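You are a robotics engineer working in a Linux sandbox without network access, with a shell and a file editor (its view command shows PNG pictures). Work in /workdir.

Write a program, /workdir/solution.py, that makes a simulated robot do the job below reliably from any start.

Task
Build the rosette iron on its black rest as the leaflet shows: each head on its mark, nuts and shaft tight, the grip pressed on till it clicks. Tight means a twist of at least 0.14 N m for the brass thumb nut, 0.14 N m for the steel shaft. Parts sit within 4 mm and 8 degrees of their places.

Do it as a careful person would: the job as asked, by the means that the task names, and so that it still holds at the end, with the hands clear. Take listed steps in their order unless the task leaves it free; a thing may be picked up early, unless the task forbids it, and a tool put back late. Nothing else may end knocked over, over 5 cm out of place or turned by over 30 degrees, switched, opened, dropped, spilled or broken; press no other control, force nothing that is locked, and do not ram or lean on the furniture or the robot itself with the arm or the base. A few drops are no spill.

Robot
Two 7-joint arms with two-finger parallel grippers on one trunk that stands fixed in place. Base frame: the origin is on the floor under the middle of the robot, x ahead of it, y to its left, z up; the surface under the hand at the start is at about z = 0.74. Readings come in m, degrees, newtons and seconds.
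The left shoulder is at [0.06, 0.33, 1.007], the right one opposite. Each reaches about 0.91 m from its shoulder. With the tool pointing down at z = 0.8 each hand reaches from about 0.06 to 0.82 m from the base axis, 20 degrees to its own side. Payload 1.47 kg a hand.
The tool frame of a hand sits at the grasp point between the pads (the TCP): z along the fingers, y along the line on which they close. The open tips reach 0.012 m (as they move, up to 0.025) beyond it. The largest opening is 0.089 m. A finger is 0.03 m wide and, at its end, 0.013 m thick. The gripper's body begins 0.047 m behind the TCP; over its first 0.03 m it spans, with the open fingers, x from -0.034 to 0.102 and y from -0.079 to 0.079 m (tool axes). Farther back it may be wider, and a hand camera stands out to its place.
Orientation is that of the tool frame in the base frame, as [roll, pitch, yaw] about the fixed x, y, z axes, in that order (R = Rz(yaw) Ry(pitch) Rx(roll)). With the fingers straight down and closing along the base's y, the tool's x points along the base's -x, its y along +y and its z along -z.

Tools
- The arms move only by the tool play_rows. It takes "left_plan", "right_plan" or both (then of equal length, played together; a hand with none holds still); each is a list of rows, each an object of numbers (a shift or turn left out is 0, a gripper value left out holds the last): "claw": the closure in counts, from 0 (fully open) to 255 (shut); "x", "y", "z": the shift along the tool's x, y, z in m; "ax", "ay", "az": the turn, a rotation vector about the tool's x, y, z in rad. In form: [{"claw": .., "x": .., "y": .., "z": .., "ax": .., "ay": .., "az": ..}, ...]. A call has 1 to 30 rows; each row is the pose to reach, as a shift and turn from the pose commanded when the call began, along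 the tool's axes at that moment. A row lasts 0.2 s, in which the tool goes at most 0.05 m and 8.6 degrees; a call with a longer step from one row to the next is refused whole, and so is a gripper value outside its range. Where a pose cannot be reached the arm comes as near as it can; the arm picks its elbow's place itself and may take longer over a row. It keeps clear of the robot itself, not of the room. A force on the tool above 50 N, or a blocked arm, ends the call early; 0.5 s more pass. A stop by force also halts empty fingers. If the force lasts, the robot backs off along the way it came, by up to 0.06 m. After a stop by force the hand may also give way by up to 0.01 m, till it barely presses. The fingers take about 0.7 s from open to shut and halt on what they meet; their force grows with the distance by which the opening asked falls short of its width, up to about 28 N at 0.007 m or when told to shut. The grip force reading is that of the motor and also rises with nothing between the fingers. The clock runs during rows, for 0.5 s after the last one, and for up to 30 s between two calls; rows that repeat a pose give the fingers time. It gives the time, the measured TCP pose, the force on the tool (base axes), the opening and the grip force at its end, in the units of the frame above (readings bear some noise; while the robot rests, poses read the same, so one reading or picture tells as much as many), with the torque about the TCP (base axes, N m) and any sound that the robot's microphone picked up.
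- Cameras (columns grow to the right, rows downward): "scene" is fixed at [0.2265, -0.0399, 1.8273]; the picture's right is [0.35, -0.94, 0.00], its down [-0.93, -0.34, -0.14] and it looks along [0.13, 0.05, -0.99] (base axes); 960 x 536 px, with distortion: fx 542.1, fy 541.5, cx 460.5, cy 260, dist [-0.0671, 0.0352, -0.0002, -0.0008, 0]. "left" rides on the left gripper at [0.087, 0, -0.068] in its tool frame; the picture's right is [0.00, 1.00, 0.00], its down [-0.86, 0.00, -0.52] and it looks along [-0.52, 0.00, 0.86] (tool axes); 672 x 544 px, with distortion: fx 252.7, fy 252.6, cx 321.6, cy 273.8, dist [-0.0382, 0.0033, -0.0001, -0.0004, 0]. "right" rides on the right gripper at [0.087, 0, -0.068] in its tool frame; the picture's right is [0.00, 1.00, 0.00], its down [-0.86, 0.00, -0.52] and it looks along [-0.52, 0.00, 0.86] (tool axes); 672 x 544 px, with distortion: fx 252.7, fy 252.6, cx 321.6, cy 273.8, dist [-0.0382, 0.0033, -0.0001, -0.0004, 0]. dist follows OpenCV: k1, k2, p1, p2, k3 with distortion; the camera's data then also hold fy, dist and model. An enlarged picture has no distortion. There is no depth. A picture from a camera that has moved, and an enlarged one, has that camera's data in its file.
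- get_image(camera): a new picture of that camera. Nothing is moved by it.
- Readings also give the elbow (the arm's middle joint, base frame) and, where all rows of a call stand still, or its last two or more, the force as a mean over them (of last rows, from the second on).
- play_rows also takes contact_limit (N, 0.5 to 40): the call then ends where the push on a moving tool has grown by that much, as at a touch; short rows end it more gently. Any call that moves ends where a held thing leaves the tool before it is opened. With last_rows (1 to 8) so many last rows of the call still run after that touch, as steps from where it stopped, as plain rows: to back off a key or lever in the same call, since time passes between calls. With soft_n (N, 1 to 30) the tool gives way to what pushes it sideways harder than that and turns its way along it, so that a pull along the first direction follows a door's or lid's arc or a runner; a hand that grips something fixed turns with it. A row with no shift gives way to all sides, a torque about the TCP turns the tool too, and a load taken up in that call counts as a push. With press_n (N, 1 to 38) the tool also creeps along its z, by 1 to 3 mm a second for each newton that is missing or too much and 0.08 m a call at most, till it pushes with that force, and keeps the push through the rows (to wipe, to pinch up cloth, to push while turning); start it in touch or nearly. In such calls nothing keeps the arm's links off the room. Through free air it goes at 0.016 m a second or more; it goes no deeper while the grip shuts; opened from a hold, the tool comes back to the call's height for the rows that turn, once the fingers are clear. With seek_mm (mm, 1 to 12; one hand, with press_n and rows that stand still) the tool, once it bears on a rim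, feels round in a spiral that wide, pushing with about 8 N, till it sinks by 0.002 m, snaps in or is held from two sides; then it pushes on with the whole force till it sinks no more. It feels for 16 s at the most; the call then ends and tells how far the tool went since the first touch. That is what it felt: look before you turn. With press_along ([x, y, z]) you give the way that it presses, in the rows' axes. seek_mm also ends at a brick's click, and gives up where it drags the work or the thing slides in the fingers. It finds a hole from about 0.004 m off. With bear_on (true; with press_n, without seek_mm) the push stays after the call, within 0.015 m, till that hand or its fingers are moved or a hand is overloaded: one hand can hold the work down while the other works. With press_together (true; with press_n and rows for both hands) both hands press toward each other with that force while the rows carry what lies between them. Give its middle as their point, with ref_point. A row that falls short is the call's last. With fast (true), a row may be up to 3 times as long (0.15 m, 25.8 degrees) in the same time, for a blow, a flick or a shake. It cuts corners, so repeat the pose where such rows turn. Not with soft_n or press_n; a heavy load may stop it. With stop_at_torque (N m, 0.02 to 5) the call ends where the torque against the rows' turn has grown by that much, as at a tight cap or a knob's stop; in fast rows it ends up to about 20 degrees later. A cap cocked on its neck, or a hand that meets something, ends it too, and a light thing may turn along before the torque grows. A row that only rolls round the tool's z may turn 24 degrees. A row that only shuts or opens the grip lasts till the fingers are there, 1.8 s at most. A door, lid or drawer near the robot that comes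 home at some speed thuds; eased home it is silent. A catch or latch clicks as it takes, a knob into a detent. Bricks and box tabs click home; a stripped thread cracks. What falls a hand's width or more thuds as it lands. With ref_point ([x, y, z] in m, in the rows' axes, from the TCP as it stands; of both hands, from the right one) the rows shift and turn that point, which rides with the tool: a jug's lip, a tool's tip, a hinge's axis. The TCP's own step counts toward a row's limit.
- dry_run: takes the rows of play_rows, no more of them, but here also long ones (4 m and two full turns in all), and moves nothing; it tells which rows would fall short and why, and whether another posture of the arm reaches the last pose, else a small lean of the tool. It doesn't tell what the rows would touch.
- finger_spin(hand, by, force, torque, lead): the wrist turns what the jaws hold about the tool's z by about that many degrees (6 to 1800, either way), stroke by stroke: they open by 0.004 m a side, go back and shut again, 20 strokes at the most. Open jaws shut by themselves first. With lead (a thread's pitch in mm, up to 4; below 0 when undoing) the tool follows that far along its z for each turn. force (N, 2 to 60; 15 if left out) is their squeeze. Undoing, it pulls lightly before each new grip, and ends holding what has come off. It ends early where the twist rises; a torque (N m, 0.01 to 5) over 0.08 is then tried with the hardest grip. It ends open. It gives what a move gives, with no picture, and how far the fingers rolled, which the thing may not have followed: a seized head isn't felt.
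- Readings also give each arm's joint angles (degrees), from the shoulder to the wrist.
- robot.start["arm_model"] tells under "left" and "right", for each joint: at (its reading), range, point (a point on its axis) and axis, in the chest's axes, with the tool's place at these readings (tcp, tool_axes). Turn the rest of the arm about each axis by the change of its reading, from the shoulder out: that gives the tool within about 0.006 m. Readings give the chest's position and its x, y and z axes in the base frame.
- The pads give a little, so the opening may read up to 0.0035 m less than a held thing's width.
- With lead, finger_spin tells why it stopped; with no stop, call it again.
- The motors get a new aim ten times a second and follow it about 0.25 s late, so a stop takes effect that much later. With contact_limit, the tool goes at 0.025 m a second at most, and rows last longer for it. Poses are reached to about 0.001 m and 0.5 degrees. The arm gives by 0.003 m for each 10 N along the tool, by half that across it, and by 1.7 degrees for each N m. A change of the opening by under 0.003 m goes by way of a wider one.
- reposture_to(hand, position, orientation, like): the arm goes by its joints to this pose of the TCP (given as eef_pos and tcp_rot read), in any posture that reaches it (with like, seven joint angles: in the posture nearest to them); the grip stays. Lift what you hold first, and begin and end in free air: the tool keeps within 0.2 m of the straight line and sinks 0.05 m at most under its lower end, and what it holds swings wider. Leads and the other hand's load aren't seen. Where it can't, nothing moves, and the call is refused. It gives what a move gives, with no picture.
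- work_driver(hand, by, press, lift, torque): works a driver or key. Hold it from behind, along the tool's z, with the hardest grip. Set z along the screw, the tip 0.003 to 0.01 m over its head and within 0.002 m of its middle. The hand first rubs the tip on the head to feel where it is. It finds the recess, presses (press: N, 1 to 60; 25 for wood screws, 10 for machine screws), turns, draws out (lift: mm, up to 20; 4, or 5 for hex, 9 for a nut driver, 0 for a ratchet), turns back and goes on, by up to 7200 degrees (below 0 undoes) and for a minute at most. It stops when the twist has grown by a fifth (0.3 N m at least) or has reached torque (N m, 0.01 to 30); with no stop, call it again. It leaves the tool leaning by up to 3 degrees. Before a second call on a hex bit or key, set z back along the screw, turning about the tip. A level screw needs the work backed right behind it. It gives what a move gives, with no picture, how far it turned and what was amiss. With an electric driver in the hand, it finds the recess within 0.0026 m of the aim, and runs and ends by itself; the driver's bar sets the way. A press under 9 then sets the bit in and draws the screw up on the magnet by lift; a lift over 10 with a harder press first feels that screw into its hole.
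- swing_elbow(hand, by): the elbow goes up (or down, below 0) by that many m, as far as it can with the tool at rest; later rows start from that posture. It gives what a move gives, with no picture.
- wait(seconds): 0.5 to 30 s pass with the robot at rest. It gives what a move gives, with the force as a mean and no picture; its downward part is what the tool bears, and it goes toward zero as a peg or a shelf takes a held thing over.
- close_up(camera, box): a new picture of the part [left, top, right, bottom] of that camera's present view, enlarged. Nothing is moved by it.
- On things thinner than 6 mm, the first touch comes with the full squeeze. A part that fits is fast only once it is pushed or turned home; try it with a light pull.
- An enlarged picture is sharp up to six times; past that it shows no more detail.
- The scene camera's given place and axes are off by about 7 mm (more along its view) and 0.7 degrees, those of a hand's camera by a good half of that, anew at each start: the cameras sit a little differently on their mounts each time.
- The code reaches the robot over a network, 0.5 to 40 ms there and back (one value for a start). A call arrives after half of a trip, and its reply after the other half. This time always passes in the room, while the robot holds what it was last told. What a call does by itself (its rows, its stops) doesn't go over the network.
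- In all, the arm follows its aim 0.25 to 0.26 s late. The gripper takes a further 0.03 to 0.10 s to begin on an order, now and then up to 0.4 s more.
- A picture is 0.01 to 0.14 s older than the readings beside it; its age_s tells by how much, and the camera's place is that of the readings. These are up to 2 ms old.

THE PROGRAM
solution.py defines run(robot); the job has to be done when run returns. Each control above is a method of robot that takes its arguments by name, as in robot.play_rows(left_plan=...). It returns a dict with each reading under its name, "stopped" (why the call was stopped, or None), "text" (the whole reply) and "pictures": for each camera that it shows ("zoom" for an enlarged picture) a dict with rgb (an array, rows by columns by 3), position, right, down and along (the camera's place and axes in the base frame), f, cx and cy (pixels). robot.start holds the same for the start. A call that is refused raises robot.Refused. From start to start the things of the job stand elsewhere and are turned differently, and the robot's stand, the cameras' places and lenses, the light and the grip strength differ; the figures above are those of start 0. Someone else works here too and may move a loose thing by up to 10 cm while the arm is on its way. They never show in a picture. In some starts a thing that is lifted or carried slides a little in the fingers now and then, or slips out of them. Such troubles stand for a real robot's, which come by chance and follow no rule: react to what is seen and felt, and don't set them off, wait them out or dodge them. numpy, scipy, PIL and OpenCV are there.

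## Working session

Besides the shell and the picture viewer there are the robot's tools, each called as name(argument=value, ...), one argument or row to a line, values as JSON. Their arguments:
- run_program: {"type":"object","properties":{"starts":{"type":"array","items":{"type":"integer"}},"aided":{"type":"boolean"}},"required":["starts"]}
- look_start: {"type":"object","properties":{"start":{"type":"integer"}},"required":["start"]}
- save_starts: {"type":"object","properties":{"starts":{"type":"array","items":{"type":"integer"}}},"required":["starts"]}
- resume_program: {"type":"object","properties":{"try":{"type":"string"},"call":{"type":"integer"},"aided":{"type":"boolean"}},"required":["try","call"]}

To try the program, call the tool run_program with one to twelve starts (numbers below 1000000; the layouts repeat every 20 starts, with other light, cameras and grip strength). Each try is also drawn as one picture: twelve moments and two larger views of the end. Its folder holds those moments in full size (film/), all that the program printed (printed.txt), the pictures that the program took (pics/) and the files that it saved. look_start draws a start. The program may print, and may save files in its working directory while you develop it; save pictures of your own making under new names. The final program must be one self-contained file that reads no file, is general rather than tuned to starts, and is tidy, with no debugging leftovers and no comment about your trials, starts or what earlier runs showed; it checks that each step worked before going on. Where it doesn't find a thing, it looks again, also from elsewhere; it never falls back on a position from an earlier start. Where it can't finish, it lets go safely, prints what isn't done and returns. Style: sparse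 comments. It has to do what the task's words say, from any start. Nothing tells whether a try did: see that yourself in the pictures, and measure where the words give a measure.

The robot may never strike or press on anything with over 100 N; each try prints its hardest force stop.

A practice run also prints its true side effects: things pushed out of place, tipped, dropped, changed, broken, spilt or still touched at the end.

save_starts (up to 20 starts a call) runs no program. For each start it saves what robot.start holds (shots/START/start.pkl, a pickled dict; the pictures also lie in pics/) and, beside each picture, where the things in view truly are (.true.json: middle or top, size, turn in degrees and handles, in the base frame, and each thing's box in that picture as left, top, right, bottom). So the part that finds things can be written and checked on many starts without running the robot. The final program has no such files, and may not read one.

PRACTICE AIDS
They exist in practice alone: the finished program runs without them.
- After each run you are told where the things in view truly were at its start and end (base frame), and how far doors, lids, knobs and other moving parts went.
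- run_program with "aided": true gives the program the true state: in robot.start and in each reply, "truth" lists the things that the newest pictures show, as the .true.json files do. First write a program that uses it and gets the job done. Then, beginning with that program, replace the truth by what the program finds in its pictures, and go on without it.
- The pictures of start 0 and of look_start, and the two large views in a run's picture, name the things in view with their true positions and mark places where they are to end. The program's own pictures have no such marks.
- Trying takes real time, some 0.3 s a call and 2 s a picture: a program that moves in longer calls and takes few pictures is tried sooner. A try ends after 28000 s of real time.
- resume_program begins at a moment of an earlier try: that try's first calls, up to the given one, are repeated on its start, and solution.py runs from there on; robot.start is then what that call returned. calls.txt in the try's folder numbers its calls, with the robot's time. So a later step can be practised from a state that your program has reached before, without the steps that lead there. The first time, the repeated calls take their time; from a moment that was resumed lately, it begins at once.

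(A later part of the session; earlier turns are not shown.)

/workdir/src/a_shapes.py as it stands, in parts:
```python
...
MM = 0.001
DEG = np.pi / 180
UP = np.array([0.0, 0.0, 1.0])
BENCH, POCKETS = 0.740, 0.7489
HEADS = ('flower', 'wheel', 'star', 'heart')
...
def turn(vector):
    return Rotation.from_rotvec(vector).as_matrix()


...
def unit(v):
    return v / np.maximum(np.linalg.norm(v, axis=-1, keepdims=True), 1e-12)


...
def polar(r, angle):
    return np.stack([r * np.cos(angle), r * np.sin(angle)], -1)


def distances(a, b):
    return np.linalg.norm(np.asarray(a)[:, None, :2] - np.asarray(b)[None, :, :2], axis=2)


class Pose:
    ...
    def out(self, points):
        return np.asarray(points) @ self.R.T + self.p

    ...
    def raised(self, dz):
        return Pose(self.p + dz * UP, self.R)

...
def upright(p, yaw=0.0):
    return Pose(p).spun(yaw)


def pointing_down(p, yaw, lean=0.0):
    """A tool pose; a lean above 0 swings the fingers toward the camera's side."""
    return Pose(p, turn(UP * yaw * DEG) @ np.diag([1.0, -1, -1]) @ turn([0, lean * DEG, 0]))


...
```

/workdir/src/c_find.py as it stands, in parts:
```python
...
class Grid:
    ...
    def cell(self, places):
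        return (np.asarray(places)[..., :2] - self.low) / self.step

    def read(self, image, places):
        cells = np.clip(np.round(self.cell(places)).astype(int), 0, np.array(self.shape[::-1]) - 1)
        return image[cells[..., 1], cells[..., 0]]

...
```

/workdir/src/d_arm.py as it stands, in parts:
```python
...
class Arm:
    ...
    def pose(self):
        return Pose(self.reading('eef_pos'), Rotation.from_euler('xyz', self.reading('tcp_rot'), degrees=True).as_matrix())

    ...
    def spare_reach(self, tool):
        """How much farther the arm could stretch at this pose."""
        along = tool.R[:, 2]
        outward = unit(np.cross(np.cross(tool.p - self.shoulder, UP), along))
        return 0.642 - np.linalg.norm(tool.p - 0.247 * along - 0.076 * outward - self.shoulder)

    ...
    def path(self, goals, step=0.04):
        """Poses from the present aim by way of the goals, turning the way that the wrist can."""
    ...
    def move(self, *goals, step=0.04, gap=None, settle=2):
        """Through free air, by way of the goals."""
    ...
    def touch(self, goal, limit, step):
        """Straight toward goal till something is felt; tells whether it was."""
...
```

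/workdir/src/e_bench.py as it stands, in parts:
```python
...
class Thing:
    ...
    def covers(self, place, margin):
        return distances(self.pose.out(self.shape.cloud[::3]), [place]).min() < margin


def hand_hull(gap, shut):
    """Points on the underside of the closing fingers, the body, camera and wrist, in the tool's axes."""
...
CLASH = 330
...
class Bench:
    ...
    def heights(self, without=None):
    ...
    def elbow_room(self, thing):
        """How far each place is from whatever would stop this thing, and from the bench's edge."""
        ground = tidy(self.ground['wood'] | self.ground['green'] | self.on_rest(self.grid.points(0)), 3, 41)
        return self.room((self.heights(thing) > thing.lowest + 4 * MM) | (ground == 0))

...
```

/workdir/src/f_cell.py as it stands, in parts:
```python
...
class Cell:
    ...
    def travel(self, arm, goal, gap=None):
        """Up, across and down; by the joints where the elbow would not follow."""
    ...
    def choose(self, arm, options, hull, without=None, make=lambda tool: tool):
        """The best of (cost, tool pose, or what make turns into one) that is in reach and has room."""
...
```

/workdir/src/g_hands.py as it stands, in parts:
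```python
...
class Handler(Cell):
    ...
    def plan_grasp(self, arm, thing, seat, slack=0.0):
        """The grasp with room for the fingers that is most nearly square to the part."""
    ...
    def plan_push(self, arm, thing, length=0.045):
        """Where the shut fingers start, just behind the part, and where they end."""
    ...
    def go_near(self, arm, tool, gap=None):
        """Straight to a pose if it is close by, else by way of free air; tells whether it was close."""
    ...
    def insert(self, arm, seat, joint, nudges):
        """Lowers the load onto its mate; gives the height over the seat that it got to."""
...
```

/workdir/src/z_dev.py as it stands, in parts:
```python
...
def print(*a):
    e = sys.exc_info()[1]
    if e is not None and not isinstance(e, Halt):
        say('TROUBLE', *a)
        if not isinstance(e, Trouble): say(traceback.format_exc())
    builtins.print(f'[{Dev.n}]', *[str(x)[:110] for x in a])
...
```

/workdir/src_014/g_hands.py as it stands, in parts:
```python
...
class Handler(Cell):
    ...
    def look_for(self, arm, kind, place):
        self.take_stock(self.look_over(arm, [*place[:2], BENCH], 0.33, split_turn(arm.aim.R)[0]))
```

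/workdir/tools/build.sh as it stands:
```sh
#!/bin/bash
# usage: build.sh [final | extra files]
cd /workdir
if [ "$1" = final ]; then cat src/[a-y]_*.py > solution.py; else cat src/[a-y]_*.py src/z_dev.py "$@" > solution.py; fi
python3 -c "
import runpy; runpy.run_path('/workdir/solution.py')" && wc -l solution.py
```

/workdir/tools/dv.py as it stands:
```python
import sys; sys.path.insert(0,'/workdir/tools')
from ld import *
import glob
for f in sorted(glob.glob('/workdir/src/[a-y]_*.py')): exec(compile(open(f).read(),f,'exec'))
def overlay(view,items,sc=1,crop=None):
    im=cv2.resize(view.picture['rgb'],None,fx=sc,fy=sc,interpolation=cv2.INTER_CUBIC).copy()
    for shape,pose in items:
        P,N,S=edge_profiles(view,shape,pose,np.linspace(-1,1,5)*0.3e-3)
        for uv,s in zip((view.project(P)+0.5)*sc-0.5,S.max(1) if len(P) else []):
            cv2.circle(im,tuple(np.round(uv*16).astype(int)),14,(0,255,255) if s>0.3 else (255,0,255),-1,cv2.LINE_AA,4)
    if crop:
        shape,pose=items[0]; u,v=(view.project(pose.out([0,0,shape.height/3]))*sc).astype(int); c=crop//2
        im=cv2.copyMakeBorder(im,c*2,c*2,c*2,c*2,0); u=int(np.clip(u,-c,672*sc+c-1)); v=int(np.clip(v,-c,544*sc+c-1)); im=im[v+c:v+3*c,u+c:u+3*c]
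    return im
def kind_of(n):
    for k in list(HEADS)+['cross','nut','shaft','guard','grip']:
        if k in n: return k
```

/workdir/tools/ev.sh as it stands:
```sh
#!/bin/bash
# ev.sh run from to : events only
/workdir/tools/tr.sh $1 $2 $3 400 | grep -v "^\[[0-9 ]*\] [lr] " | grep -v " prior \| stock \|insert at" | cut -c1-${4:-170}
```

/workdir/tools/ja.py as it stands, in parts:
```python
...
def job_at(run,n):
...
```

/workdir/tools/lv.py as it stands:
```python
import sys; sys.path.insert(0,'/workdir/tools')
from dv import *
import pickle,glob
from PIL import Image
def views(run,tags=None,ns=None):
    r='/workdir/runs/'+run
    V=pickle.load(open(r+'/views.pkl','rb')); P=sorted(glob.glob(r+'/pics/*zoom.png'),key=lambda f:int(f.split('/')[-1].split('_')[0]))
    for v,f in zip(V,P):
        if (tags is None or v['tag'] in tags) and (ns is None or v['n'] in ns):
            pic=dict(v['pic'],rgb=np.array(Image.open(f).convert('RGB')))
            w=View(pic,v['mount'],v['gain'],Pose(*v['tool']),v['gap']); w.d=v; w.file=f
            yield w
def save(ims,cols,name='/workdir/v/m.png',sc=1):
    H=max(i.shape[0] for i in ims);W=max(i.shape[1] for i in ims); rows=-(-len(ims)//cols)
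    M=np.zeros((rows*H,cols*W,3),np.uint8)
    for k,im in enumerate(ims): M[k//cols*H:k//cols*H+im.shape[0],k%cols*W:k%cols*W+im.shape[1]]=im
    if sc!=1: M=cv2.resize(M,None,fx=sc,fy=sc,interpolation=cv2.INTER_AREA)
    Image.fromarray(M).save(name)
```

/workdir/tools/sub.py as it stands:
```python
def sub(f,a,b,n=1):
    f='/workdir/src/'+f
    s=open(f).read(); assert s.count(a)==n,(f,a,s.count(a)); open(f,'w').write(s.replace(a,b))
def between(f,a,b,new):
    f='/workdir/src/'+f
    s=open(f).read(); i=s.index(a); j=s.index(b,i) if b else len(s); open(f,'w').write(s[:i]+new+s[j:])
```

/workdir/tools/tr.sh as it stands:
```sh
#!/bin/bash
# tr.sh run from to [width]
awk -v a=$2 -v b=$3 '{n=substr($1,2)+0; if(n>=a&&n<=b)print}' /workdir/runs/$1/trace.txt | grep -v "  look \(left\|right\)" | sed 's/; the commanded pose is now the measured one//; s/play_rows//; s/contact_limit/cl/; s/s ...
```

run_program(
  starts=[63,77,80,68,69,70],
  aided=true,
)

```text
start 63: the program ran to its end; ended at 947 s after 444 calls; force stops 0; side effects: none; picture: runs/024_start63/film.png
truly, at the start (base frame, m): star head middle [0.466, 0.361, 0.778], turned 46.0 degrees; heart head middle [0.66, 0.415, 0.773], turned -162.0 degrees; wheel head middle [0.492, 0.528, 0.773], turned 123.0 degrees; flower head middle [0.348, 0.302, 0.776], turned 116.0 degrees; steel cross middle [0.475, -0.105, 0.763], turned -90.0 degrees; copper splash guard middle [0.529, -0.269, 0.745], turned 41.0 degrees; brass thumb nut middle [0.372, 0.023, 0.75], turned -178.0 degrees; brass thumb nut middle [0.429, -0.183, 0.754], turned -179.0 degrees; brass thumb nut middle [0.551, -0.185, 0.754], turned -32.0 degrees; brass thumb nut middle [0.667, -0.176, 0.746], turned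 -91.0 degrees; steel shaft middle [0.585, -0.093, 0.799], turned -90.0 degrees; wooden grip middle [0.587, 0.108, 0.782], turned 126.0 degrees; green drying board middle [0.485, -0.105, 0.759], turned -90.0 degrees; green silicone mat middle [0.486, 0.352, 0.742], turned -102.0 degrees; black iron rest middle [0.45, 0.14, 0.746], turned -90.0 degrees; yellow mould pin middle [0.546, -0.356, 0.78], turned -90.0 degrees
truly, at the end (base frame, m): star head middle [0.409, 0.181, 0.782], turned 54.0 degrees; heart head middle [0.404, 0.1, 0.782], turned -92.0 degrees; wheel head middle [0.49, 0.1, 0.782], turned 89.0 degrees; flower head middle [0.491, 0.18, 0.782], turned 149.0 degrees; steel cross middle [0.451, 0.139, 0.81], turned -91.0 degrees; copper splash guard middle [0.45, 0.14, 0.866], turned 71.0 degrees; brass thumb nut middle [0.411, 0.18, 0.805], turned -32.0 degrees; brass thumb nut middle [0.409, 0.1, 0.805], turned -12.0 degrees; brass thumb nut middle [0.491, 0.18, 0.805], turned -67.0 degrees; steel shaft middle [0.451, 0.139, 0.864], turned -60.0 degrees; wooden grip middle [0.451, 0.139, 0.914], turned 120.0 degrees; short mould wall middle [0.472, -0.375, 0.779], turned -90.0 degrees; yellow mould pin middle [0.546, -0.356, 0.78], turned -90.0 degrees; long mould wall middle [0.42, -0.43, 0.779], turned -90.0 degrees; yellow mould pin middle [0.546, -0.405, 0.78], turned -90.0 degrees; long mould wall middle [0.37, -0.43, 0.779], turned -90.0 degrees
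[112] the cross on the studs: the cross slipped
[422] the grip on the shaft: the grip is not where it was
[444] The iron is built.
[444] t 946.8 calls 444 cpu 124

start 77: the program ran to its end; ended at 1176 s after 440 calls; force stops 0; side effects: none; picture: runs/024_start77/film.png
truly, at the start (base frame, m): star head middle [0.606, -0.048, 0.773], turned 174.0 degrees; heart head middle [0.398, 0.381, 0.773], turned -45.0 degrees; wheel head middle [0.631, 0.116, 0.773], turned 155.0 degrees; flower head middle [0.498, 0.25, 0.778], turned -14.0 degrees; steel cross middle [0.469, -0.193, 0.763], turned 54.0 degrees; copper splash guard middle [0.645, -0.36, 0.75], turned -79.0 degrees; brass thumb nut middle [0.613, -0.184, 0.754], turned 133.0 degrees; brass thumb nut middle [0.457, -0.429, 0.746], turned 81.0 degrees; brass thumb nut middle [0.348, -0.2, 0.754], turned -31.0 degrees; brass thumb nut middle [0.413, -0.3, 0.754], turned 77.0 degrees; steel shaft middle [0.585, -0.243, 0.799], turned -90.0 degrees; wooden grip middle [0.337, 0.052, 0.782], turned 103.0 degrees; green drying board middle [0.485, -0.255, 0.759], turned -90.0 degrees; green silicone mat middle [0.449, 0.187, 0.742], turned -91.0 degrees; yellow mould pin middle [0.546, -0.505, 0.78], turned -90.0 degrees; black iron rest middle [0.45, -0.01, 0.746], turned -90.0 degrees
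truly, at the end (base frame, m): star head middle [0.409, 0.028, 0.782], turned -166.0 degrees; heart head middle [0.404, -0.049, 0.782], turned -90.0 degrees; wheel head middle [0.49, -0.05, 0.782], turned 133.0 degrees; flower head middle [0.49, 0.029, 0.782], turned -32.0 degrees; steel cross middle [0.45, -0.01, 0.81], turned 90.0 degrees; copper splash guard middle [0.645, -0.36, 0.75], turned -79.0 degrees; brass thumb nut middle [0.49, 0.029, 0.805], turned 112.0 degrees; brass thumb nut middle [0.49, -0.05, 0.805], turned 106.0 degrees; brass thumb nut middle [0.409, 0.03, 0.805], turned -24.0 degrees; brass thumb nut middle [0.458, -0.078, 0.758], turned -39.0 degrees; steel shaft middle [0.585, -0.243, 0.799], turned -90.0 degrees; wooden grip middle [0.337, 0.052, 0.782], turned 103.0 degrees; short mould wall middle [0.472, -0.525, 0.779], turned -90.0 degrees; yellow mould pin middle [0.546, -0.505, 0.78], turned -90.0 degrees; long mould wall middle [0.42, -0.58, 0.779], turned -90.0 degrees; yellow mould pin middle [0.546, -0.555, 0.78], turned -90.0 degrees
[158] a nut on the flower head: the nut slipped
[169] a nut on the flower head: the left hand cannot get at the nut
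[179] a nut on the flower head: the right hand cannot get at the nut
[355] a nut on the heart head: the right hand cannot get at the nut
[361] a nut on the heart head: the left hand cannot get at the nut
[367] a nut on the heart head: the left hand cannot get at the nut
[374] a nut on the heart head: the right hand cannot get at the nut
[380] a nut on the heart head: the right hand cannot get at the nut
[387] a nut on the heart head: the left hand cannot get at the nut
[392] a nut on the heart head: the left hand cannot get at the nut
[398] a nut on the heart head: the right hand cannot get at the nut
[404] a nut on the heart head: the right hand cannot get at the nut
[411] a nut on the heart head: the left hand cannot get at the nut
[417] a nut on the heart head: the left hand cannot get at the nut
[427] a nut on the heart head: the right hand cannot get at the nut
[433] a nut on the heart head: the right hand cannot get at the nut
[439] a nut on the heart head: the left hand cannot get at the nut
[440] Not done: a nut on the heart head; the nut on the heart head tight; the shaft on the cross; the shaft tight; t
[440] t 1176.2 calls 440 cpu 443

start 80: the program ran to its end; ended at 1026 s after 490 calls; force stops 0; side effects: none; picture: runs/024_start80/film.png
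truly, at the start (base frame, m): star head middle [0.435, 0.372, 0.773], turned -32.0 degrees; heart head middle [0.297, 0.271, 0.776], turned -48.0 degrees; wheel head middle [0.566, 0.244, 0.773], turned 146.0 degrees; flower head middle [0.591, 0.098, 0.773], turned -45.0 degrees; steel cross middle [0.425, -0.255, 0.763], turned -90.0 degrees; copper splash guard middle [0.473, -0.365, 0.753], turned 144.0 degrees; brass thumb nut middle [0.288, -0.052, 0.746], turned -12.0 degrees; brass thumb nut middle [0.324, -0.424, 0.746], turned 118.0 degrees; brass thumb nut middle [0.46, -0.145, 0.754], turned -10.0 degrees; brass thumb nut middle [0.648, -0.335, 0.746], turned 171.0 degrees; steel shaft middle [0.535, -0.243, 0.799], turned -90.0 degrees; wooden grip middle [0.574, -0.055, 0.782], turned 83.0 degrees; green drying board middle [0.435, -0.255, 0.759], turned -90.0 degrees; black iron rest middle [0.4, -0.01, 0.746], turned -90.0 degrees; green silicone mat middle [0.41, 0.225, 0.742], turned -90.0 degrees; yellow mould pin middle [0.496, -0.505, 0.78], turned -90.0 degrees
truly, at the end (base frame, m): star head middle [0.362, 0.03, 0.782], turned -92.0 degrees; heart head middle [0.354, -0.05, 0.782], turned -90.0 degrees; wheel head middle [0.44, -0.05, 0.782], turned 134.0 degrees; flower head middle [0.44, 0.03, 0.782], turned -29.0 degrees; steel cross middle [0.4, -0.01, 0.81], turned -91.0 degrees; copper splash guard middle [0.399, -0.011, 0.866], turned -146.0 degrees; brass thumb nut middle [0.36, 0.03, 0.805], turned 9.0 degrees; brass thumb nut middle [0.44, -0.05, 0.805], turned 151.0 degrees; brass thumb nut middle [0.44, 0.03, 0.805], turned 0.0 degrees; brass thumb nut middle [0.359, -0.05, 0.805], turned -177.0 degrees; steel shaft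 middle [0.4, -0.01, 0.864], turned -45.0 degrees; wooden grip middle [0.4, -0.01, 0.914], turned 97.0 degrees; yellow mould pin middle [0.496, -0.505, 0.78], turned -90.0 degrees; short mould wall middle [0.422, -0.525, 0.779], turned -90.0 degrees; yellow mould pin middle [0.496, -0.555, 0.78], turned -90.0 degrees; yellow mould pin middle [0.496, -0.605, 0.78], turned -90.0 degrees
[445] the guard on the shaft: the guard slipped
[473] the grip on the shaft: the grip is not where it was
[490] The iron is built.
[490] t 1025.8 calls 490 cpu 127

start 68: the program ran to its end; ended at 1153 s after 585 calls; force stops 0; side effects: none; picture: runs/024_start68/film.png
truly, at the start (base frame, m): star head middle [0.603, 0.116, 0.773], turned -91.0 degrees; heart head middle [0.554, 0.3, 0.778], turned 62.0 degrees; wheel head middle [0.438, 0.545, 0.773], turned -78.0 degrees; flower head middle [0.381, 0.337, 0.778], turned 123.0 degrees; steel cross middle [0.499, -0.054, 0.763], turned 85.0 degrees; copper splash guard middle [0.485, -0.24, 0.75], turned -128.0 degrees; brass thumb nut middle [0.636, -0.069, 0.746], turned 101.0 degrees; brass thumb nut middle [0.312, -0.053, 0.746], turned -177.0 degrees; brass thumb nut middle [0.333, 0.081, 0.746], turned 177.0 degrees; brass thumb nut middle [0.421, -0.226, 0.75], turned 109.0 degrees; steel shaft middle [0.585, -0.093, 0.799], turned -90.0 degrees; wooden grip middle [0.454, 0.252, 0.782], turned 59.0 degrees; green drying board middle [0.485, -0.105, 0.759], turned -90.0 degrees; yellow mould pin middle [0.546, -0.356, 0.78], turned -90.0 degrees; short mould wall middle [0.472, -0.375, 0.779], turned -90.0 degrees; black iron rest middle [0.45, 0.14, 0.746], turned -90.0 degrees
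truly, at the end (base frame, m): star head middle [0.412, 0.181, 0.782], turned -93.0 degrees; heart head middle [0.406, 0.101, 0.782], turned -89.0 degrees; wheel head middle [0.491, 0.101, 0.782], turned -137.0 degrees; flower head middle [0.49, 0.18, 0.782], turned 150.0 degrees; steel cross middle [0.452, 0.141, 0.81], turned 91.0 degrees; copper splash guard middle [0.452, 0.141, 0.866], turned -98.0 degrees; brass thumb nut middle [0.411, 0.101, 0.805], turned 120.0 degrees; brass thumb nut middle [0.49, 0.18, 0.805], turned 164.0 degrees; brass thumb nut middle [0.41, 0.181, 0.805], turned -173.0 degrees; brass thumb nut middle [0.491, 0.101, 0.805], turned 88.0 degrees; steel shaft middle [0.452, 0.141, 0.864], turned -52.0 degrees; wooden grip middle [0.452, 0.141, 0.914], turned 32.0 degrees; short mould wall middle [0.472, -0.375, 0.779], turned -90.0 degrees; yellow mould pin middle [0.546, -0.356, 0.78], turned -90.0 degrees; long mould wall middle [0.42, -0.43, 0.779], turned -90.0 degrees; yellow mould pin middle [0.546, -0.405, 0.78], turned -90.0 degrees
[585] The iron is built.
[585] t 1153.0 calls 585 cpu 138

start 69: the program ran to its end; ended at 1045 s after 519 calls; force stops 0; side effects: none; picture: runs/024_start69/film.png
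truly, at the start (base frame, m): star head middle [0.654, 0.317, 0.773], turned -98.0 degrees; heart head middle [0.669, 0.42, 0.773], turned -102.0 degrees; wheel head middle [0.491, 0.493, 0.773], turned -102.0 degrees; flower head middle [0.438, 0.221, 0.777], turned 103.0 degrees; steel cross middle [0.514, -0.081, 0.763], turned -17.0 degrees; copper splash guard middle [0.389, -0.235, 0.752], turned 169.0 degrees; brass thumb nut middle [0.391, 0.004, 0.746], turned 13.0 degrees; brass thumb nut middle [0.489, -0.324, 0.746], turned -118.0 degrees; brass thumb nut middle [0.721, -0.153, 0.746], turned 88.0 degrees; brass thumb nut middle [0.735, -0.243, 0.746], turned -17.0 degrees; steel shaft middle [0.635, -0.143, 0.799], turned -90.0 degrees; wooden grip middle [0.633, 0.176, 0.782], turned 11.0 degrees; green drying board middle [0.535, -0.155, 0.759], turned -90.0 degrees; yellow mould pin middle [0.596, -0.405, 0.78], turned -90.0 degrees; black iron rest middle [0.5, 0.09, 0.746], turned -90.0 degrees; green silicone mat middle [0.51, 0.325, 0.742], turned -90.0 degrees
truly, at the end (base frame, m): star head middle [0.464, 0.131, 0.782], turned -90.0 degrees; heart head middle [0.455, 0.052, 0.782], turned -89.0 degrees; wheel head middle [0.541, 0.051, 0.782], turned -137.0 degrees; flower head middle [0.541, 0.131, 0.782], turned 147.0 degrees; steel cross middle [0.501, 0.09, 0.81], turned -1.0 degrees; copper splash guard middle [0.501, 0.091, 0.866], turned -156.0 degrees; brass thumb nut middle [0.462, 0.131, 0.805], turned 30.0 degrees; brass thumb nut middle [0.541, 0.131, 0.805], turned -106.0 degrees; brass thumb nut middle [0.46, 0.052, 0.805], turned 108.0 degrees; brass thumb nut middle [0.541, 0.051, 0.805], turned -10.0 degrees; steel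 shaft middle [0.501, 0.09, 0.864], turned -55.0 degrees; wooden grip middle [0.501, 0.09, 0.914], turned 12.0 degrees; long mould wall middle [0.42, -0.48, 0.779], turned -90.0 degrees; short mould wall middle [0.522, -0.425, 0.779], turned -90.0 degrees; long mould wall middle [0.47, -0.48, 0.779], turned -90.0 degrees; yellow mould pin middle [0.596, -0.405, 0.78], turned -90.0 degrees
[109] the heart head on its mark: the heart is not where it was
[519] The iron is built.
[519] t 1044.9 calls 519 cpu 122

start 70: the program ran to its end; ended at 1079 s after 543 calls; force stops 0; side effects: none; picture: runs/024_start70/film.png
truly, at the start (base frame, m): star head middle [0.412, 0.23, 0.778], turned -12.0 degrees; heart head middle [0.528, 0.334, 0.776], turned 132.0 degrees; wheel head middle [0.601, -0.018, 0.773], turned -112.0 degrees; flower head middle [0.396, 0.133, 0.778], turned -159.0 degrees; steel cross middle [0.438, -0.258, 0.763], turned -143.0 degrees; copper splash guard middle [0.453, -0.395, 0.753], turned -171.0 degrees; brass thumb nut middle [0.34, -0.382, 0.754], turned 165.0 degrees; brass thumb nut middle [0.519, -0.005, 0.746], turned -111.0 degrees; brass thumb nut middle [0.571, -0.109, 0.746], turned 153.0 degrees; brass thumb nut middle [0.718, -0.302, 0.746], turned 163.0 degrees; steel shaft middle [0.535, -0.293, 0.799], turned -90.0 degrees; wooden grip middle [0.28, -0.25, 0.782], turned -43.0 degrees; green silicone mat middle [0.471, 0.213, 0.742], turned -79.0 degrees; black iron rest middle [0.4, -0.06, 0.746], turned -90.0 degrees; green drying board middle [0.435, -0.305, 0.759], turned -90.0 degrees; iron leaflet middle [0.777, -0.024, 0.873], turned -86.0 degrees
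truly, at the end (base frame, m): star head middle [0.362, -0.017, 0.782], turned -18.0 degrees; heart head middle [0.355, -0.099, 0.782], turned -90.0 degrees; wheel head middle [0.44, -0.1, 0.782], turned -137.0 degrees; flower head middle [0.441, -0.021, 0.782], turned -152.0 degrees; steel cross middle [0.401, -0.061, 0.81], turned -91.0 degrees; copper splash guard middle [0.401, -0.061, 0.866], turned -111.0 degrees; brass thumb nut middle [0.44, -0.1, 0.805], turned -173.0 degrees; brass thumb nut middle [0.441, -0.021, 0.805], turned -156.0 degrees; brass thumb nut middle [0.361, -0.019, 0.805], turned 135.0 degrees; brass thumb nut middle [0.36, -0.099, 0.805], turned -138.0 degrees; steel shaft middle [0.401, -0.061, 0.864], turned -46.0 degrees; wooden grip middle [0.401, -0.061, 0.914], turned -15.0 degrees; yellow mould pin middle [0.496, -0.555, 0.78], turned -90.0 degrees; short mould wall middle [0.422, -0.575, 0.779], turned -90.0 degrees; yellow mould pin middle [0.496, -0.605, 0.78], turned -90.0 degrees; yellow mould pin middle [0.496, -0.655, 0.78], turned -90.0 degrees
[302] a nut on the wheel head: the nut is not where it was
[543] The iron is built.
[543] t 1078.6 calls 543 cpu 126
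```

```bash
cd /workdir; tools/ev.sh 024_start77 150 182 200; tools/ev.sh 024_start77 345 368 200; python3 - <<'E'
import sys; sys.path.insert(0,'/workdir/tools')
from lv import *
ims=[v.picture['rgb'] for v in views('024_start77',None,range(158,180))][:6]
save(ims,3)
E
```

```text
[150 256] sits True cross [-0.1 1.2 -0.2] yaw 0.2 tilt 0.0 ERR [-0.8 -0.1 -0.3] tyaw -0.2 ttilt 0
[150 256] DONE cross cpu 44
[150 256] STEP place flower nut
[154 263] measure nut [ 412.6 -299.2 748.6] yaw -0.1 tilt 0.0 score 0.57 ERR [-0.4 0.8 0.6] tyaw -0.0 ttilt 0
[157 274] picked right nut [ 0.4 0. 27.3] yaw 45.2 tilt 179.9 lean 0
[158 278] TROUBLE a nut on the flower head: the nut slipped
[163 282] LOST nut truth [([0.613, -0.184, 0.754], 0), ([0.457, -0.429, 0.746], 0), ([0.348, -0.2, 0.754], 0), ([0.458, -0.078, 0.758], 29)] known [([0.614, -0.184, 0.75], 0, np.float64(2.0)), ([0.346
[163 282] STEP place flower nut
[169 331] measure nut [459.1 -75.9 750.4] yaw -3.8 tilt 30.0 score 0.47 ERR [-1. 0. -2.4] tyaw 0.0 ttilt 29
[169 331] TROUBLE a nut on the flower head: the left hand cannot get at the nut
[169 331] STEP place flower nut
[179 366] measure nut [459.7 -75.3 752.6] yaw -119.5 tilt 30.9 score 0.57 ERR [-0.5 0.6 -0.2] tyaw 0.0 ttilt 29
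[179 366] TROUBLE a nut on the flower head: the right hand cannot get at the nut
[179 366] STEP place flower nut
[348 789] HEAD wheel r -2.4 [133.0, 106.0]
[349 791] DONE wheel nut cpu 182
[349 791] STEP place heart nut
[355 802] measure nut [459.2 -75.9 752.1] yaw -119.6 tilt 28.3 score 0.58 ERR [-0.9 0.2 -0.6] tyaw -0.0 ttilt 27
[355 802] TROUBLE a nut on the heart head: the right hand cannot get at the nut
[355 802] STEP place heart nut
[361 828] measure nut [459.1 -76. 753.8] yaw -119.2 tilt 28.9 score 0.55 ERR [-1. 0.1 1.1] tyaw -0.0 ttilt 27
[361 828] TROUBLE a nut on the heart head: the left hand cannot get at the nut
[361 828] STEP place heart nut
[367 853] measure nut [458.6 -75.9 751.5] yaw -160.0 tilt 28.4 score 0.59 ERR [-1.4 0.1 -1.2] tyaw -0.0 ttilt 27
[367 853] TROUBLE a nut on the heart head: the left hand cannot get at the nut
[367 853] STEP place heart nut
```

View /workdir/v/m.png

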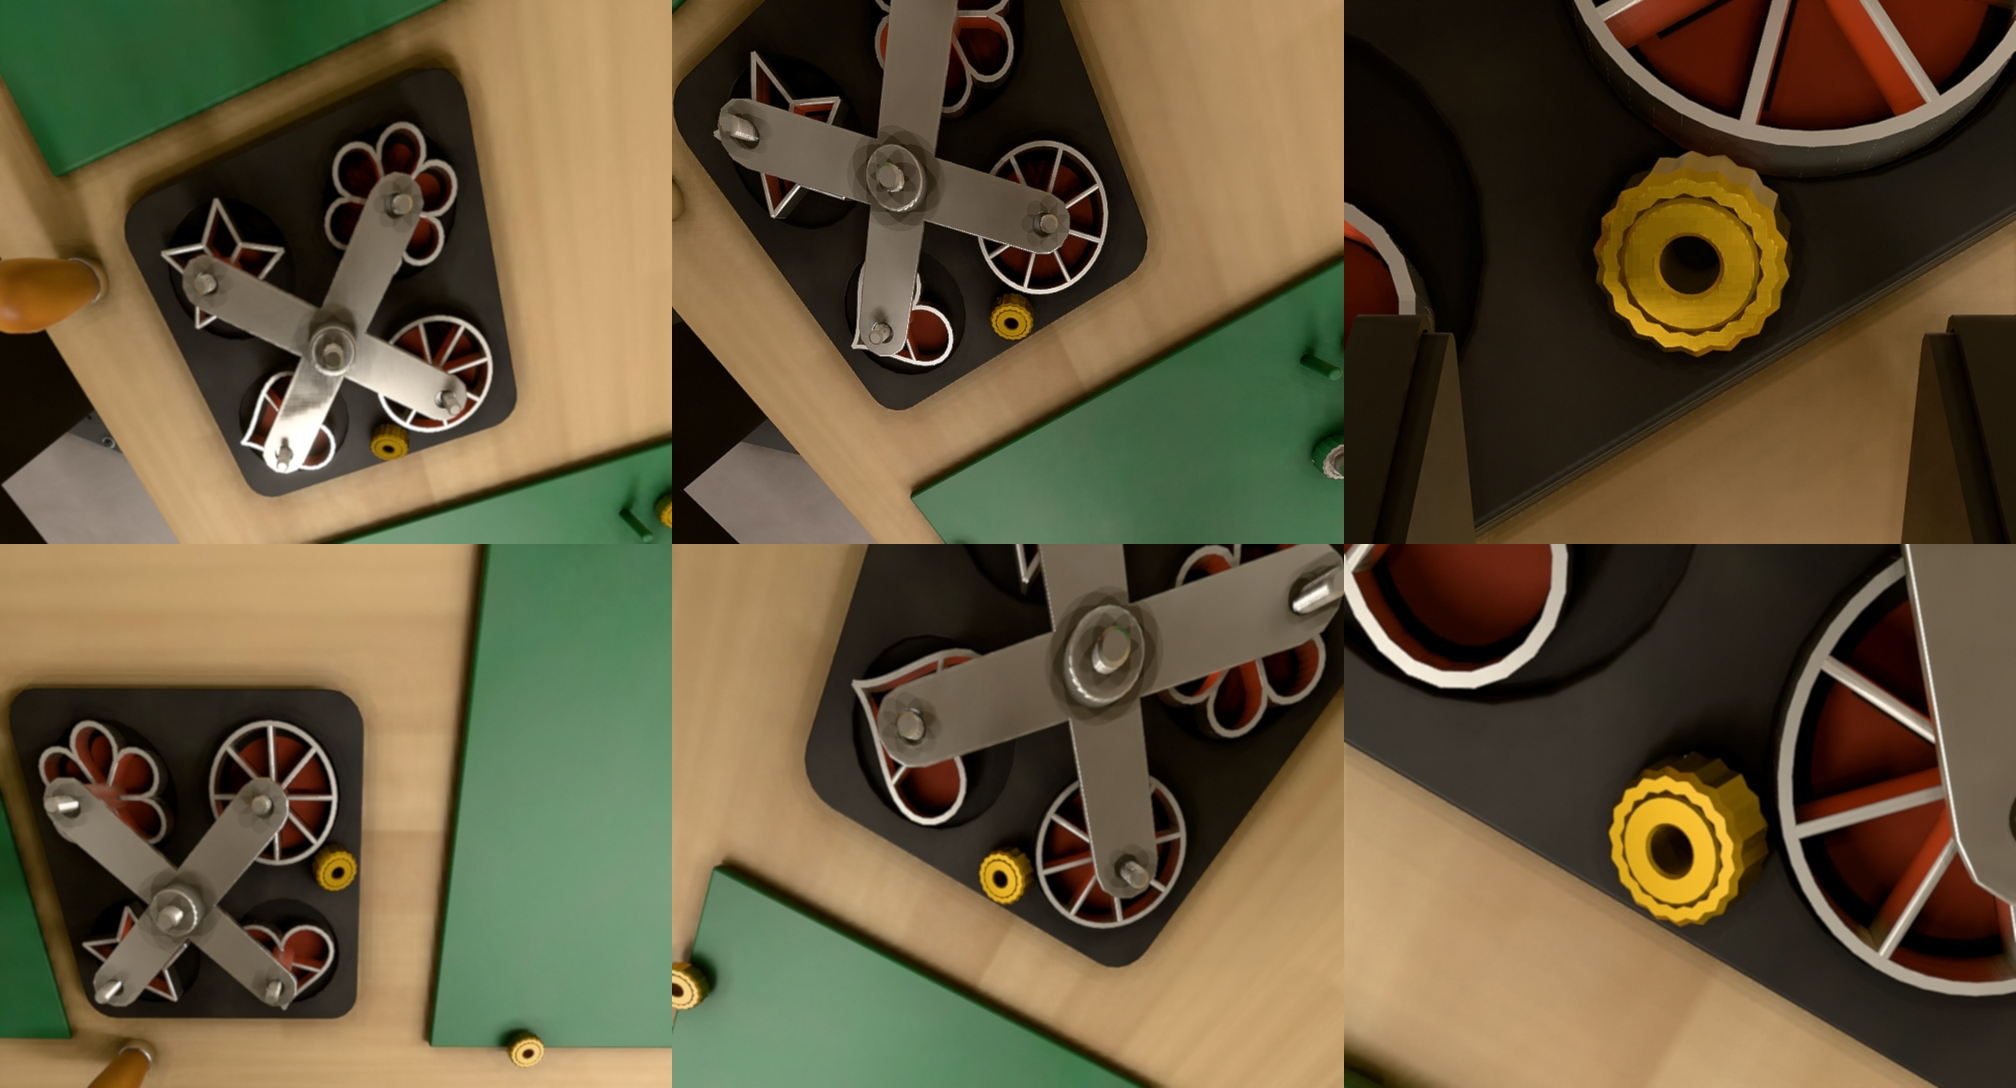

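```bash
cd /workdir; python3 - <<'E'
import sys; sys.path.insert(0,'tools')
from sub import *
between('g_hands.py',"    def plan_push(self","    def go_near(",'''    def plan_push(self, arm, thing, length=0.045):
        """Where the shut fingers start, just behind the part or else on top of it, and where they end."""
        hull, cloud = hand_hull(0, 0), thing.pose.out(thing.shape.cloud[::3])
        room, crowding = self.bench.elbow_room(thing), self.bench.crowding(hull, thing)
        top, options, ends = cloud[:, 2].max() - thing.lowest, [], {}
        rises = [rise for rise in (2 * MM, 7 * MM, 15 * MM) if rise < top - 4 * MM] + [top] * (thing.kind == 'nut')
        for heading in range(0, 360, 15):
            way = np.r_[polar(1, heading * DEG), 0]
            free = [self.bench.grid.read(room, cloud + share * length * way) for share in (0.2, 0.5, 1, 1.3)]
            rubbing = np.mean(np.array(free) == 0)
            if rubbing > 0.04:
                continue
            for swing, lean, rise in product(range(0, 360, 45), (0, 20, 40), rises):
                tool = pointing_down([0, 0, 0], heading + swing, lean)
                hand = tool.out(hull)
                tool.p += thing.middle * [1, 1, 0] + UP * (thing.lowest + rise - hand[:, 2].min())
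                tool.p -= hand[hand[:, 2] < hand[:, 2].min() + 3 * MM].mean(0) * [1, 1, 0]
                hand = tool.out(hull)
                hand = hand[hand[:, 2] < cloud[:, 2].max() + 2 * MM]
                if rise < top:
                    tool.p -= way * ((hand @ way).max() - (cloud @ way).min() + 3 * MM)
                cost = 2000 * max(0.05 - np.min(free[2:]), 0) + 2000 * rubbing + rise / MM + lean / 4 + 6 * (swing % 90 > 0)
                options.append((cost, (tool, way * (length + 3 * MM), rise == top)))

        def make(option):
            tool, shift, on_top = option
            ends[tool] = Pose(tool.p + shift, tool.R), on_top
            passing = [tool.raised(0.02), Pose(tool.p + shift / 2, tool.R), ends[tool][0]]
            return tool if all(crowding(pose) < CLASH and arm.spare_reach(pose) > 0.01 for pose in passing) else None
        start = self.choose(arm, options, hull, thing, make)
        return start, *ends[start]

    def push(self, arm, thing, start, end, on_top):
        self.travel(arm, start.raised(0.06), gap=0.0)
        felt = arm.touch(start.raised(-0.012 * on_top), 3, 4 * MM)
        if felt == on_top or abs(arm.pose.p[2] - start.p[2]) < 2 * MM:
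            arm.move(arm.aim.raised(-MM if on_top else MM), settle=0)
            arm.touch(Pose([*end.p[:2], arm.aim.p[2]], end.R), 10, 4 * MM)
        back = 3 * MM * (UP if on_top else unit(start.p - end.p))
        arm.move(Pose(arm.aim.p + back, end.R), Pose(arm.aim.p + back + 0.06 * UP, end.R), step=0.02)
        self.bench.loose.remove(thing)
        self.look_for(arm, thing.kind, [thing.middle + end.p - start.p])
        for other in self.bench.loose:
            if other.kind == thing.kind and other.covers(thing.middle, 0.06):
                other.failures = thing.failures

''')
E
tools/build.sh; cat > tools/t_rest.py <<'E'
import sys; sys.path.insert(0,'/workdir/tools')
from ja import *
j=job_at('024_start77',356); b=j.bench; rng=np.random.default_rng(int(sys.argv[1])); seat=b.rest.raised(0.05)
real=[t for t in b.loose if t.kind=='nut'][0]; others=[t for t in b.loose if t is not real]
b.loose=others; H=b.heights(); stats=Counter()
low=Thing('nut',Pose([0,0,0])); 
heads=np.vstack([t.pose.out(t.shape.cloud) for k,t in b.built.items() if k in HEADS])
for i in range(int(sys.argv[2])):
    if i==0: t=real
    else:
      while 1:
        R=upright([0,0,0],rng.uniform(0,360)).R@turn([0,rng.choice([0,0,29,90,180,180])*DEG,0]); p=b.rest.p+[*rng.uniform(-0.078,0.078,2),0]
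        t=Thing('nut',Pose(p,R)*Pose(-UP*0.006)); t.pose=t.pose.raised(0.7525-t.lowest)
        if distances(t.pose.out(t.shape.cloud[::5]),heads[heads[:,2]<0.77]).min()>0.001 and distances([t.middle],[b.built[k].pose.p for k in HEADS]).min()>0.02: break
    b.loose=others+[t]; out=[]; t0=time.time()
    for arm in j.arms[::-1]:
        try: g=j.plan_grasp(arm,t,seat); out.append(f'grasp{arm.hand[0]} lean {180-g.tilt:.0f}'); break
        except NoRoom: pass
        try: s,e,top=j.plan_push(arm,t); out.append(('drag' if top else 'push')+f'{arm.hand[0]} lean {180-s.tilt:.0f} {np.round((e.p-s.p)[:2]*1e3)}'); break
        except NoRoom: pass
    stats[out[0][:4] if out else 'none']+=1
    print(np.round((t.middle-b.rest.p)*1e3),round(t.pose.tilt),out,f'{time.time()-t0:.0f}s',flush=True)
print(stats)
E
(timeout 560 python3 tools/t_rest.py 1 22 > v/r1.txt 2>&1 &  timeout 560 python3 tools/t_rest.py 2 22 > v/r2.txt 2>&1; wait); cat v/r1.txt v/r2.txt
```

```text
2119 solution.py
[  8. -68.   6.] 29 [] 4s
[-56.  70.  10.] 180 [] 16s
[-74.  40.  14.] 90 [] 6s
[75. 72. 12.] 29 ['dragr lean 0 [34. 34.]'] 3s
[  3. -60.  10.] 0 ['dragr lean 40 [  0. -48.]'] 16s
[ 4. -6. 12.] 29 [] 3s
[53.  1. 10.] 180 [] 17s
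[-47.  77.  10.] 180 ['dragr lean 0 [-12.  46.]'] 8s
[ -8. -21.  14.] 90 [] 4s
[12. 74. 10.] 0 ['graspr lean 0'] 18s
[-55.  73.  10.] 180 ['dragr lean 0 [-12.  46.]'] 9s
[-16.  69.  14.] 90 ['dragr lean 20 [12. 46.]'] 2s
[-1. 74. 10.] 0 ['graspr lean 0'] 8s
[-74.  -8.  10.] 180 ['dragr lean 20 [-48.   0.]'] 8s
[-54.   2.  10.] 180 [] 17s
[71. 71. 10.] 0 ['graspr lean 0'] 1s
[-68.  72.  10.] 180 ['dragl lean 40 [12. 46.]'] 16s
[ -0. -12.  12.] 29 [] 5s
[73. -7. 14.] 90 ['dragr lean 0 [48.  0.]'] 2s
[-18.   9.  14.] 90 [] 2s
[-71. -67.  10.] 0 ['graspr lean 0'] 2s
[ 3. -3. 10.] 0 [] 31s
Counter({'none': 10, 'drag': 8, 'gras': 4})
[  8. -68.   6.] 29 [] 5s
[-5. 30. 10.] 180 [] 15s
[-7. 62. 14.] 90 ['dragr lean 0 [ 0. 48.]'] 3s
[-18.  74.  10.] 180 ['graspr lean 0'] 9s
[-2. 19. 10.] 0 [] 33s
[ 1. 73. 10.] 180 ['graspr lean 0'] 7s
[  9. -71.  10.] 0 ['graspr lean 42'] 17s
[-76.  51.  10.] 0 ['graspr lean 12'] 19s
[-69.  75.  10.] 0 ['graspr lean 6'] 17s
[-70. -17.  10.] 0 ['dragr lean 0 [-48.   0.]'] 19s
[  4. -77.  10.] 0 ['graspr lean 0'] 6s
[ -9. -31.  10.] 180 [] 16s
[-70.  74.  10.] 180 ['dragr lean 0 [12. 46.]'] 7s
[73. 69. 14.] 90 ['dragr lean 0 [42. 24.]'] 2s
[-5. 14. 14.] 90 [] 4s
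[-17.  11.  10.] 180 [] 15s
[-76.  45.  10.] 0 ['dragr lean 0 [ 0. 48.]'] 15s
[ -4. -50.  10.] 180 ['dragr lean 40 [-12. -46.]'] 8s
[-76.  61.  12.] 29 ['dragr lean 0 [ 0. 48.]'] 3s
[76. 72. 10.] 0 ['graspr lean 0'] 1s
[-11.  -9.  10.] 180 [] 13s
[ -1. -67.  10.] 0 ['dragr lean 40 [  0. -48.]'] 16s
Counter({'drag': 8, 'none': 7, 'gras': 7})
```

```bash
cd /workdir; cat > tools/t_rest2.py <<'E'
import sys; sys.path.insert(0,'/workdir/tools')
from ja import *
j=job_at('024_start77',356); b=j.bench
t=[t for t in b.loose if t.kind=='nut'][0]; print(t.middle,t.lowest,t.pose.tilt, t.pose.R[:,2])
cloud=t.pose.out(t.shape.cloud[::3]); room=b.elbow_room(t)
for h in range(0,360,15):
    way=np.r_[polar(1,h*DEG),0]; print(h,[round(np.mean(b.grid.read(room,cloud+s*0.045*way)==0),2) for s in (0.2,0.5,1,1.3)])
H=b.heights(t); c=b.grid.cell(b.rest.p).astype(int)
im=cv2.applyColorMap(np.uint8(np.clip((H-BENCH)/0.08,0,1)*255),cv2.COLORMAP_JET)[...,::-1].copy()
im2=np.repeat(np.uint8(np.clip(room/0.02,0,1)*255)[...,None],3,2)
for p in np.round(b.grid.cell(cloud)).astype(int): im2[p[1],p[0]]=(255,200,0)
save([cv2.resize(i[c[1]-80:c[1]+60,c[0]-70:c[0]+70],None,fx=5,fy=5,interpolation=0) for i in (im,im2)],2)
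E
timeout 300 python3 tools/t_rest2.py
```

```text
[ 0.457 -0.078  0.755] 0.7463950479520887 29.206414228205144 [-0.363 -0.326  0.873]
0 [np.float64(1.0), np.float64(1.0), np.float64(1.0), np.float64(1.0)]
15 [np.float64(1.0), np.float64(1.0), np.float64(1.0), np.float64(1.0)]
30 [np.float64(1.0), np.float64(1.0), np.float64(1.0), np.float64(1.0)]
45 [np.float64(1.0), np.float64(1.0), np.float64(1.0), np.float64(1.0)]
60 [np.float64(1.0), np.float64(1.0), np.float64(1.0), np.float64(1.0)]
75 [np.float64(1.0), np.float64(1.0), np.float64(1.0), np.float64(1.0)]
90 [np.float64(1.0), np.float64(1.0), np.float64(1.0), np.float64(1.0)]
105 [np.float64(1.0), np.float64(1.0), np.float64(1.0), np.float64(1.0)]
120 [np.float64(1.0), np.float64(1.0), np.float64(1.0), np.float64(1.0)]
135 [np.float64(1.0), np.float64(1.0), np.float64(1.0), np.float64(1.0)]
150 [np.float64(1.0), np.float64(1.0), np.float64(1.0), np.float64(1.0)]
165 [np.float64(1.0), np.float64(1.0), np.float64(1.0), np.float64(1.0)]
180 [np.float64(1.0), np.float64(1.0), np.float64(1.0), np.float64(1.0)]
195 [np.float64(0.96), np.float64(0.84), np.float64(0.53), np.float64(0.35)]
210 [np.float64(0.9), np.float64(0.56), np.float64(0.02), np.float64(0.0)]
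225 [np.float64(0.84), np.float64(0.33), np.float64(0.0), np.float64(0.0)]
240 [np.float64(0.76), np.float64(0.16), np.float64(0.0), np.float64(0.0)]
255 [np.float64(0.68), np.float64(0.04), np.float64(0.0), np.float64(0.0)]
270 [np.float64(0.67), np.float64(0.02), np.float64(0.0), np.float64(0.0)]
285 [np.float64(0.68), np.float64(0.04), np.float64(0.0), np.float64(0.0)]
300 [np.float64(0.76), np.float64(0.16), np.float64(0.0), np.float64(0.0)]
315 [np.float64(0.84), np.float64(0.33), np.float64(0.0), np.float64(0.0)]
330 [np.float64(0.9), np.float64(0.56), np.float64(0.02), np.float64(0.0)]
345 [np.float64(0.96), np.float64(0.84), np.float64(0.53), np.float64(0.35)]
```

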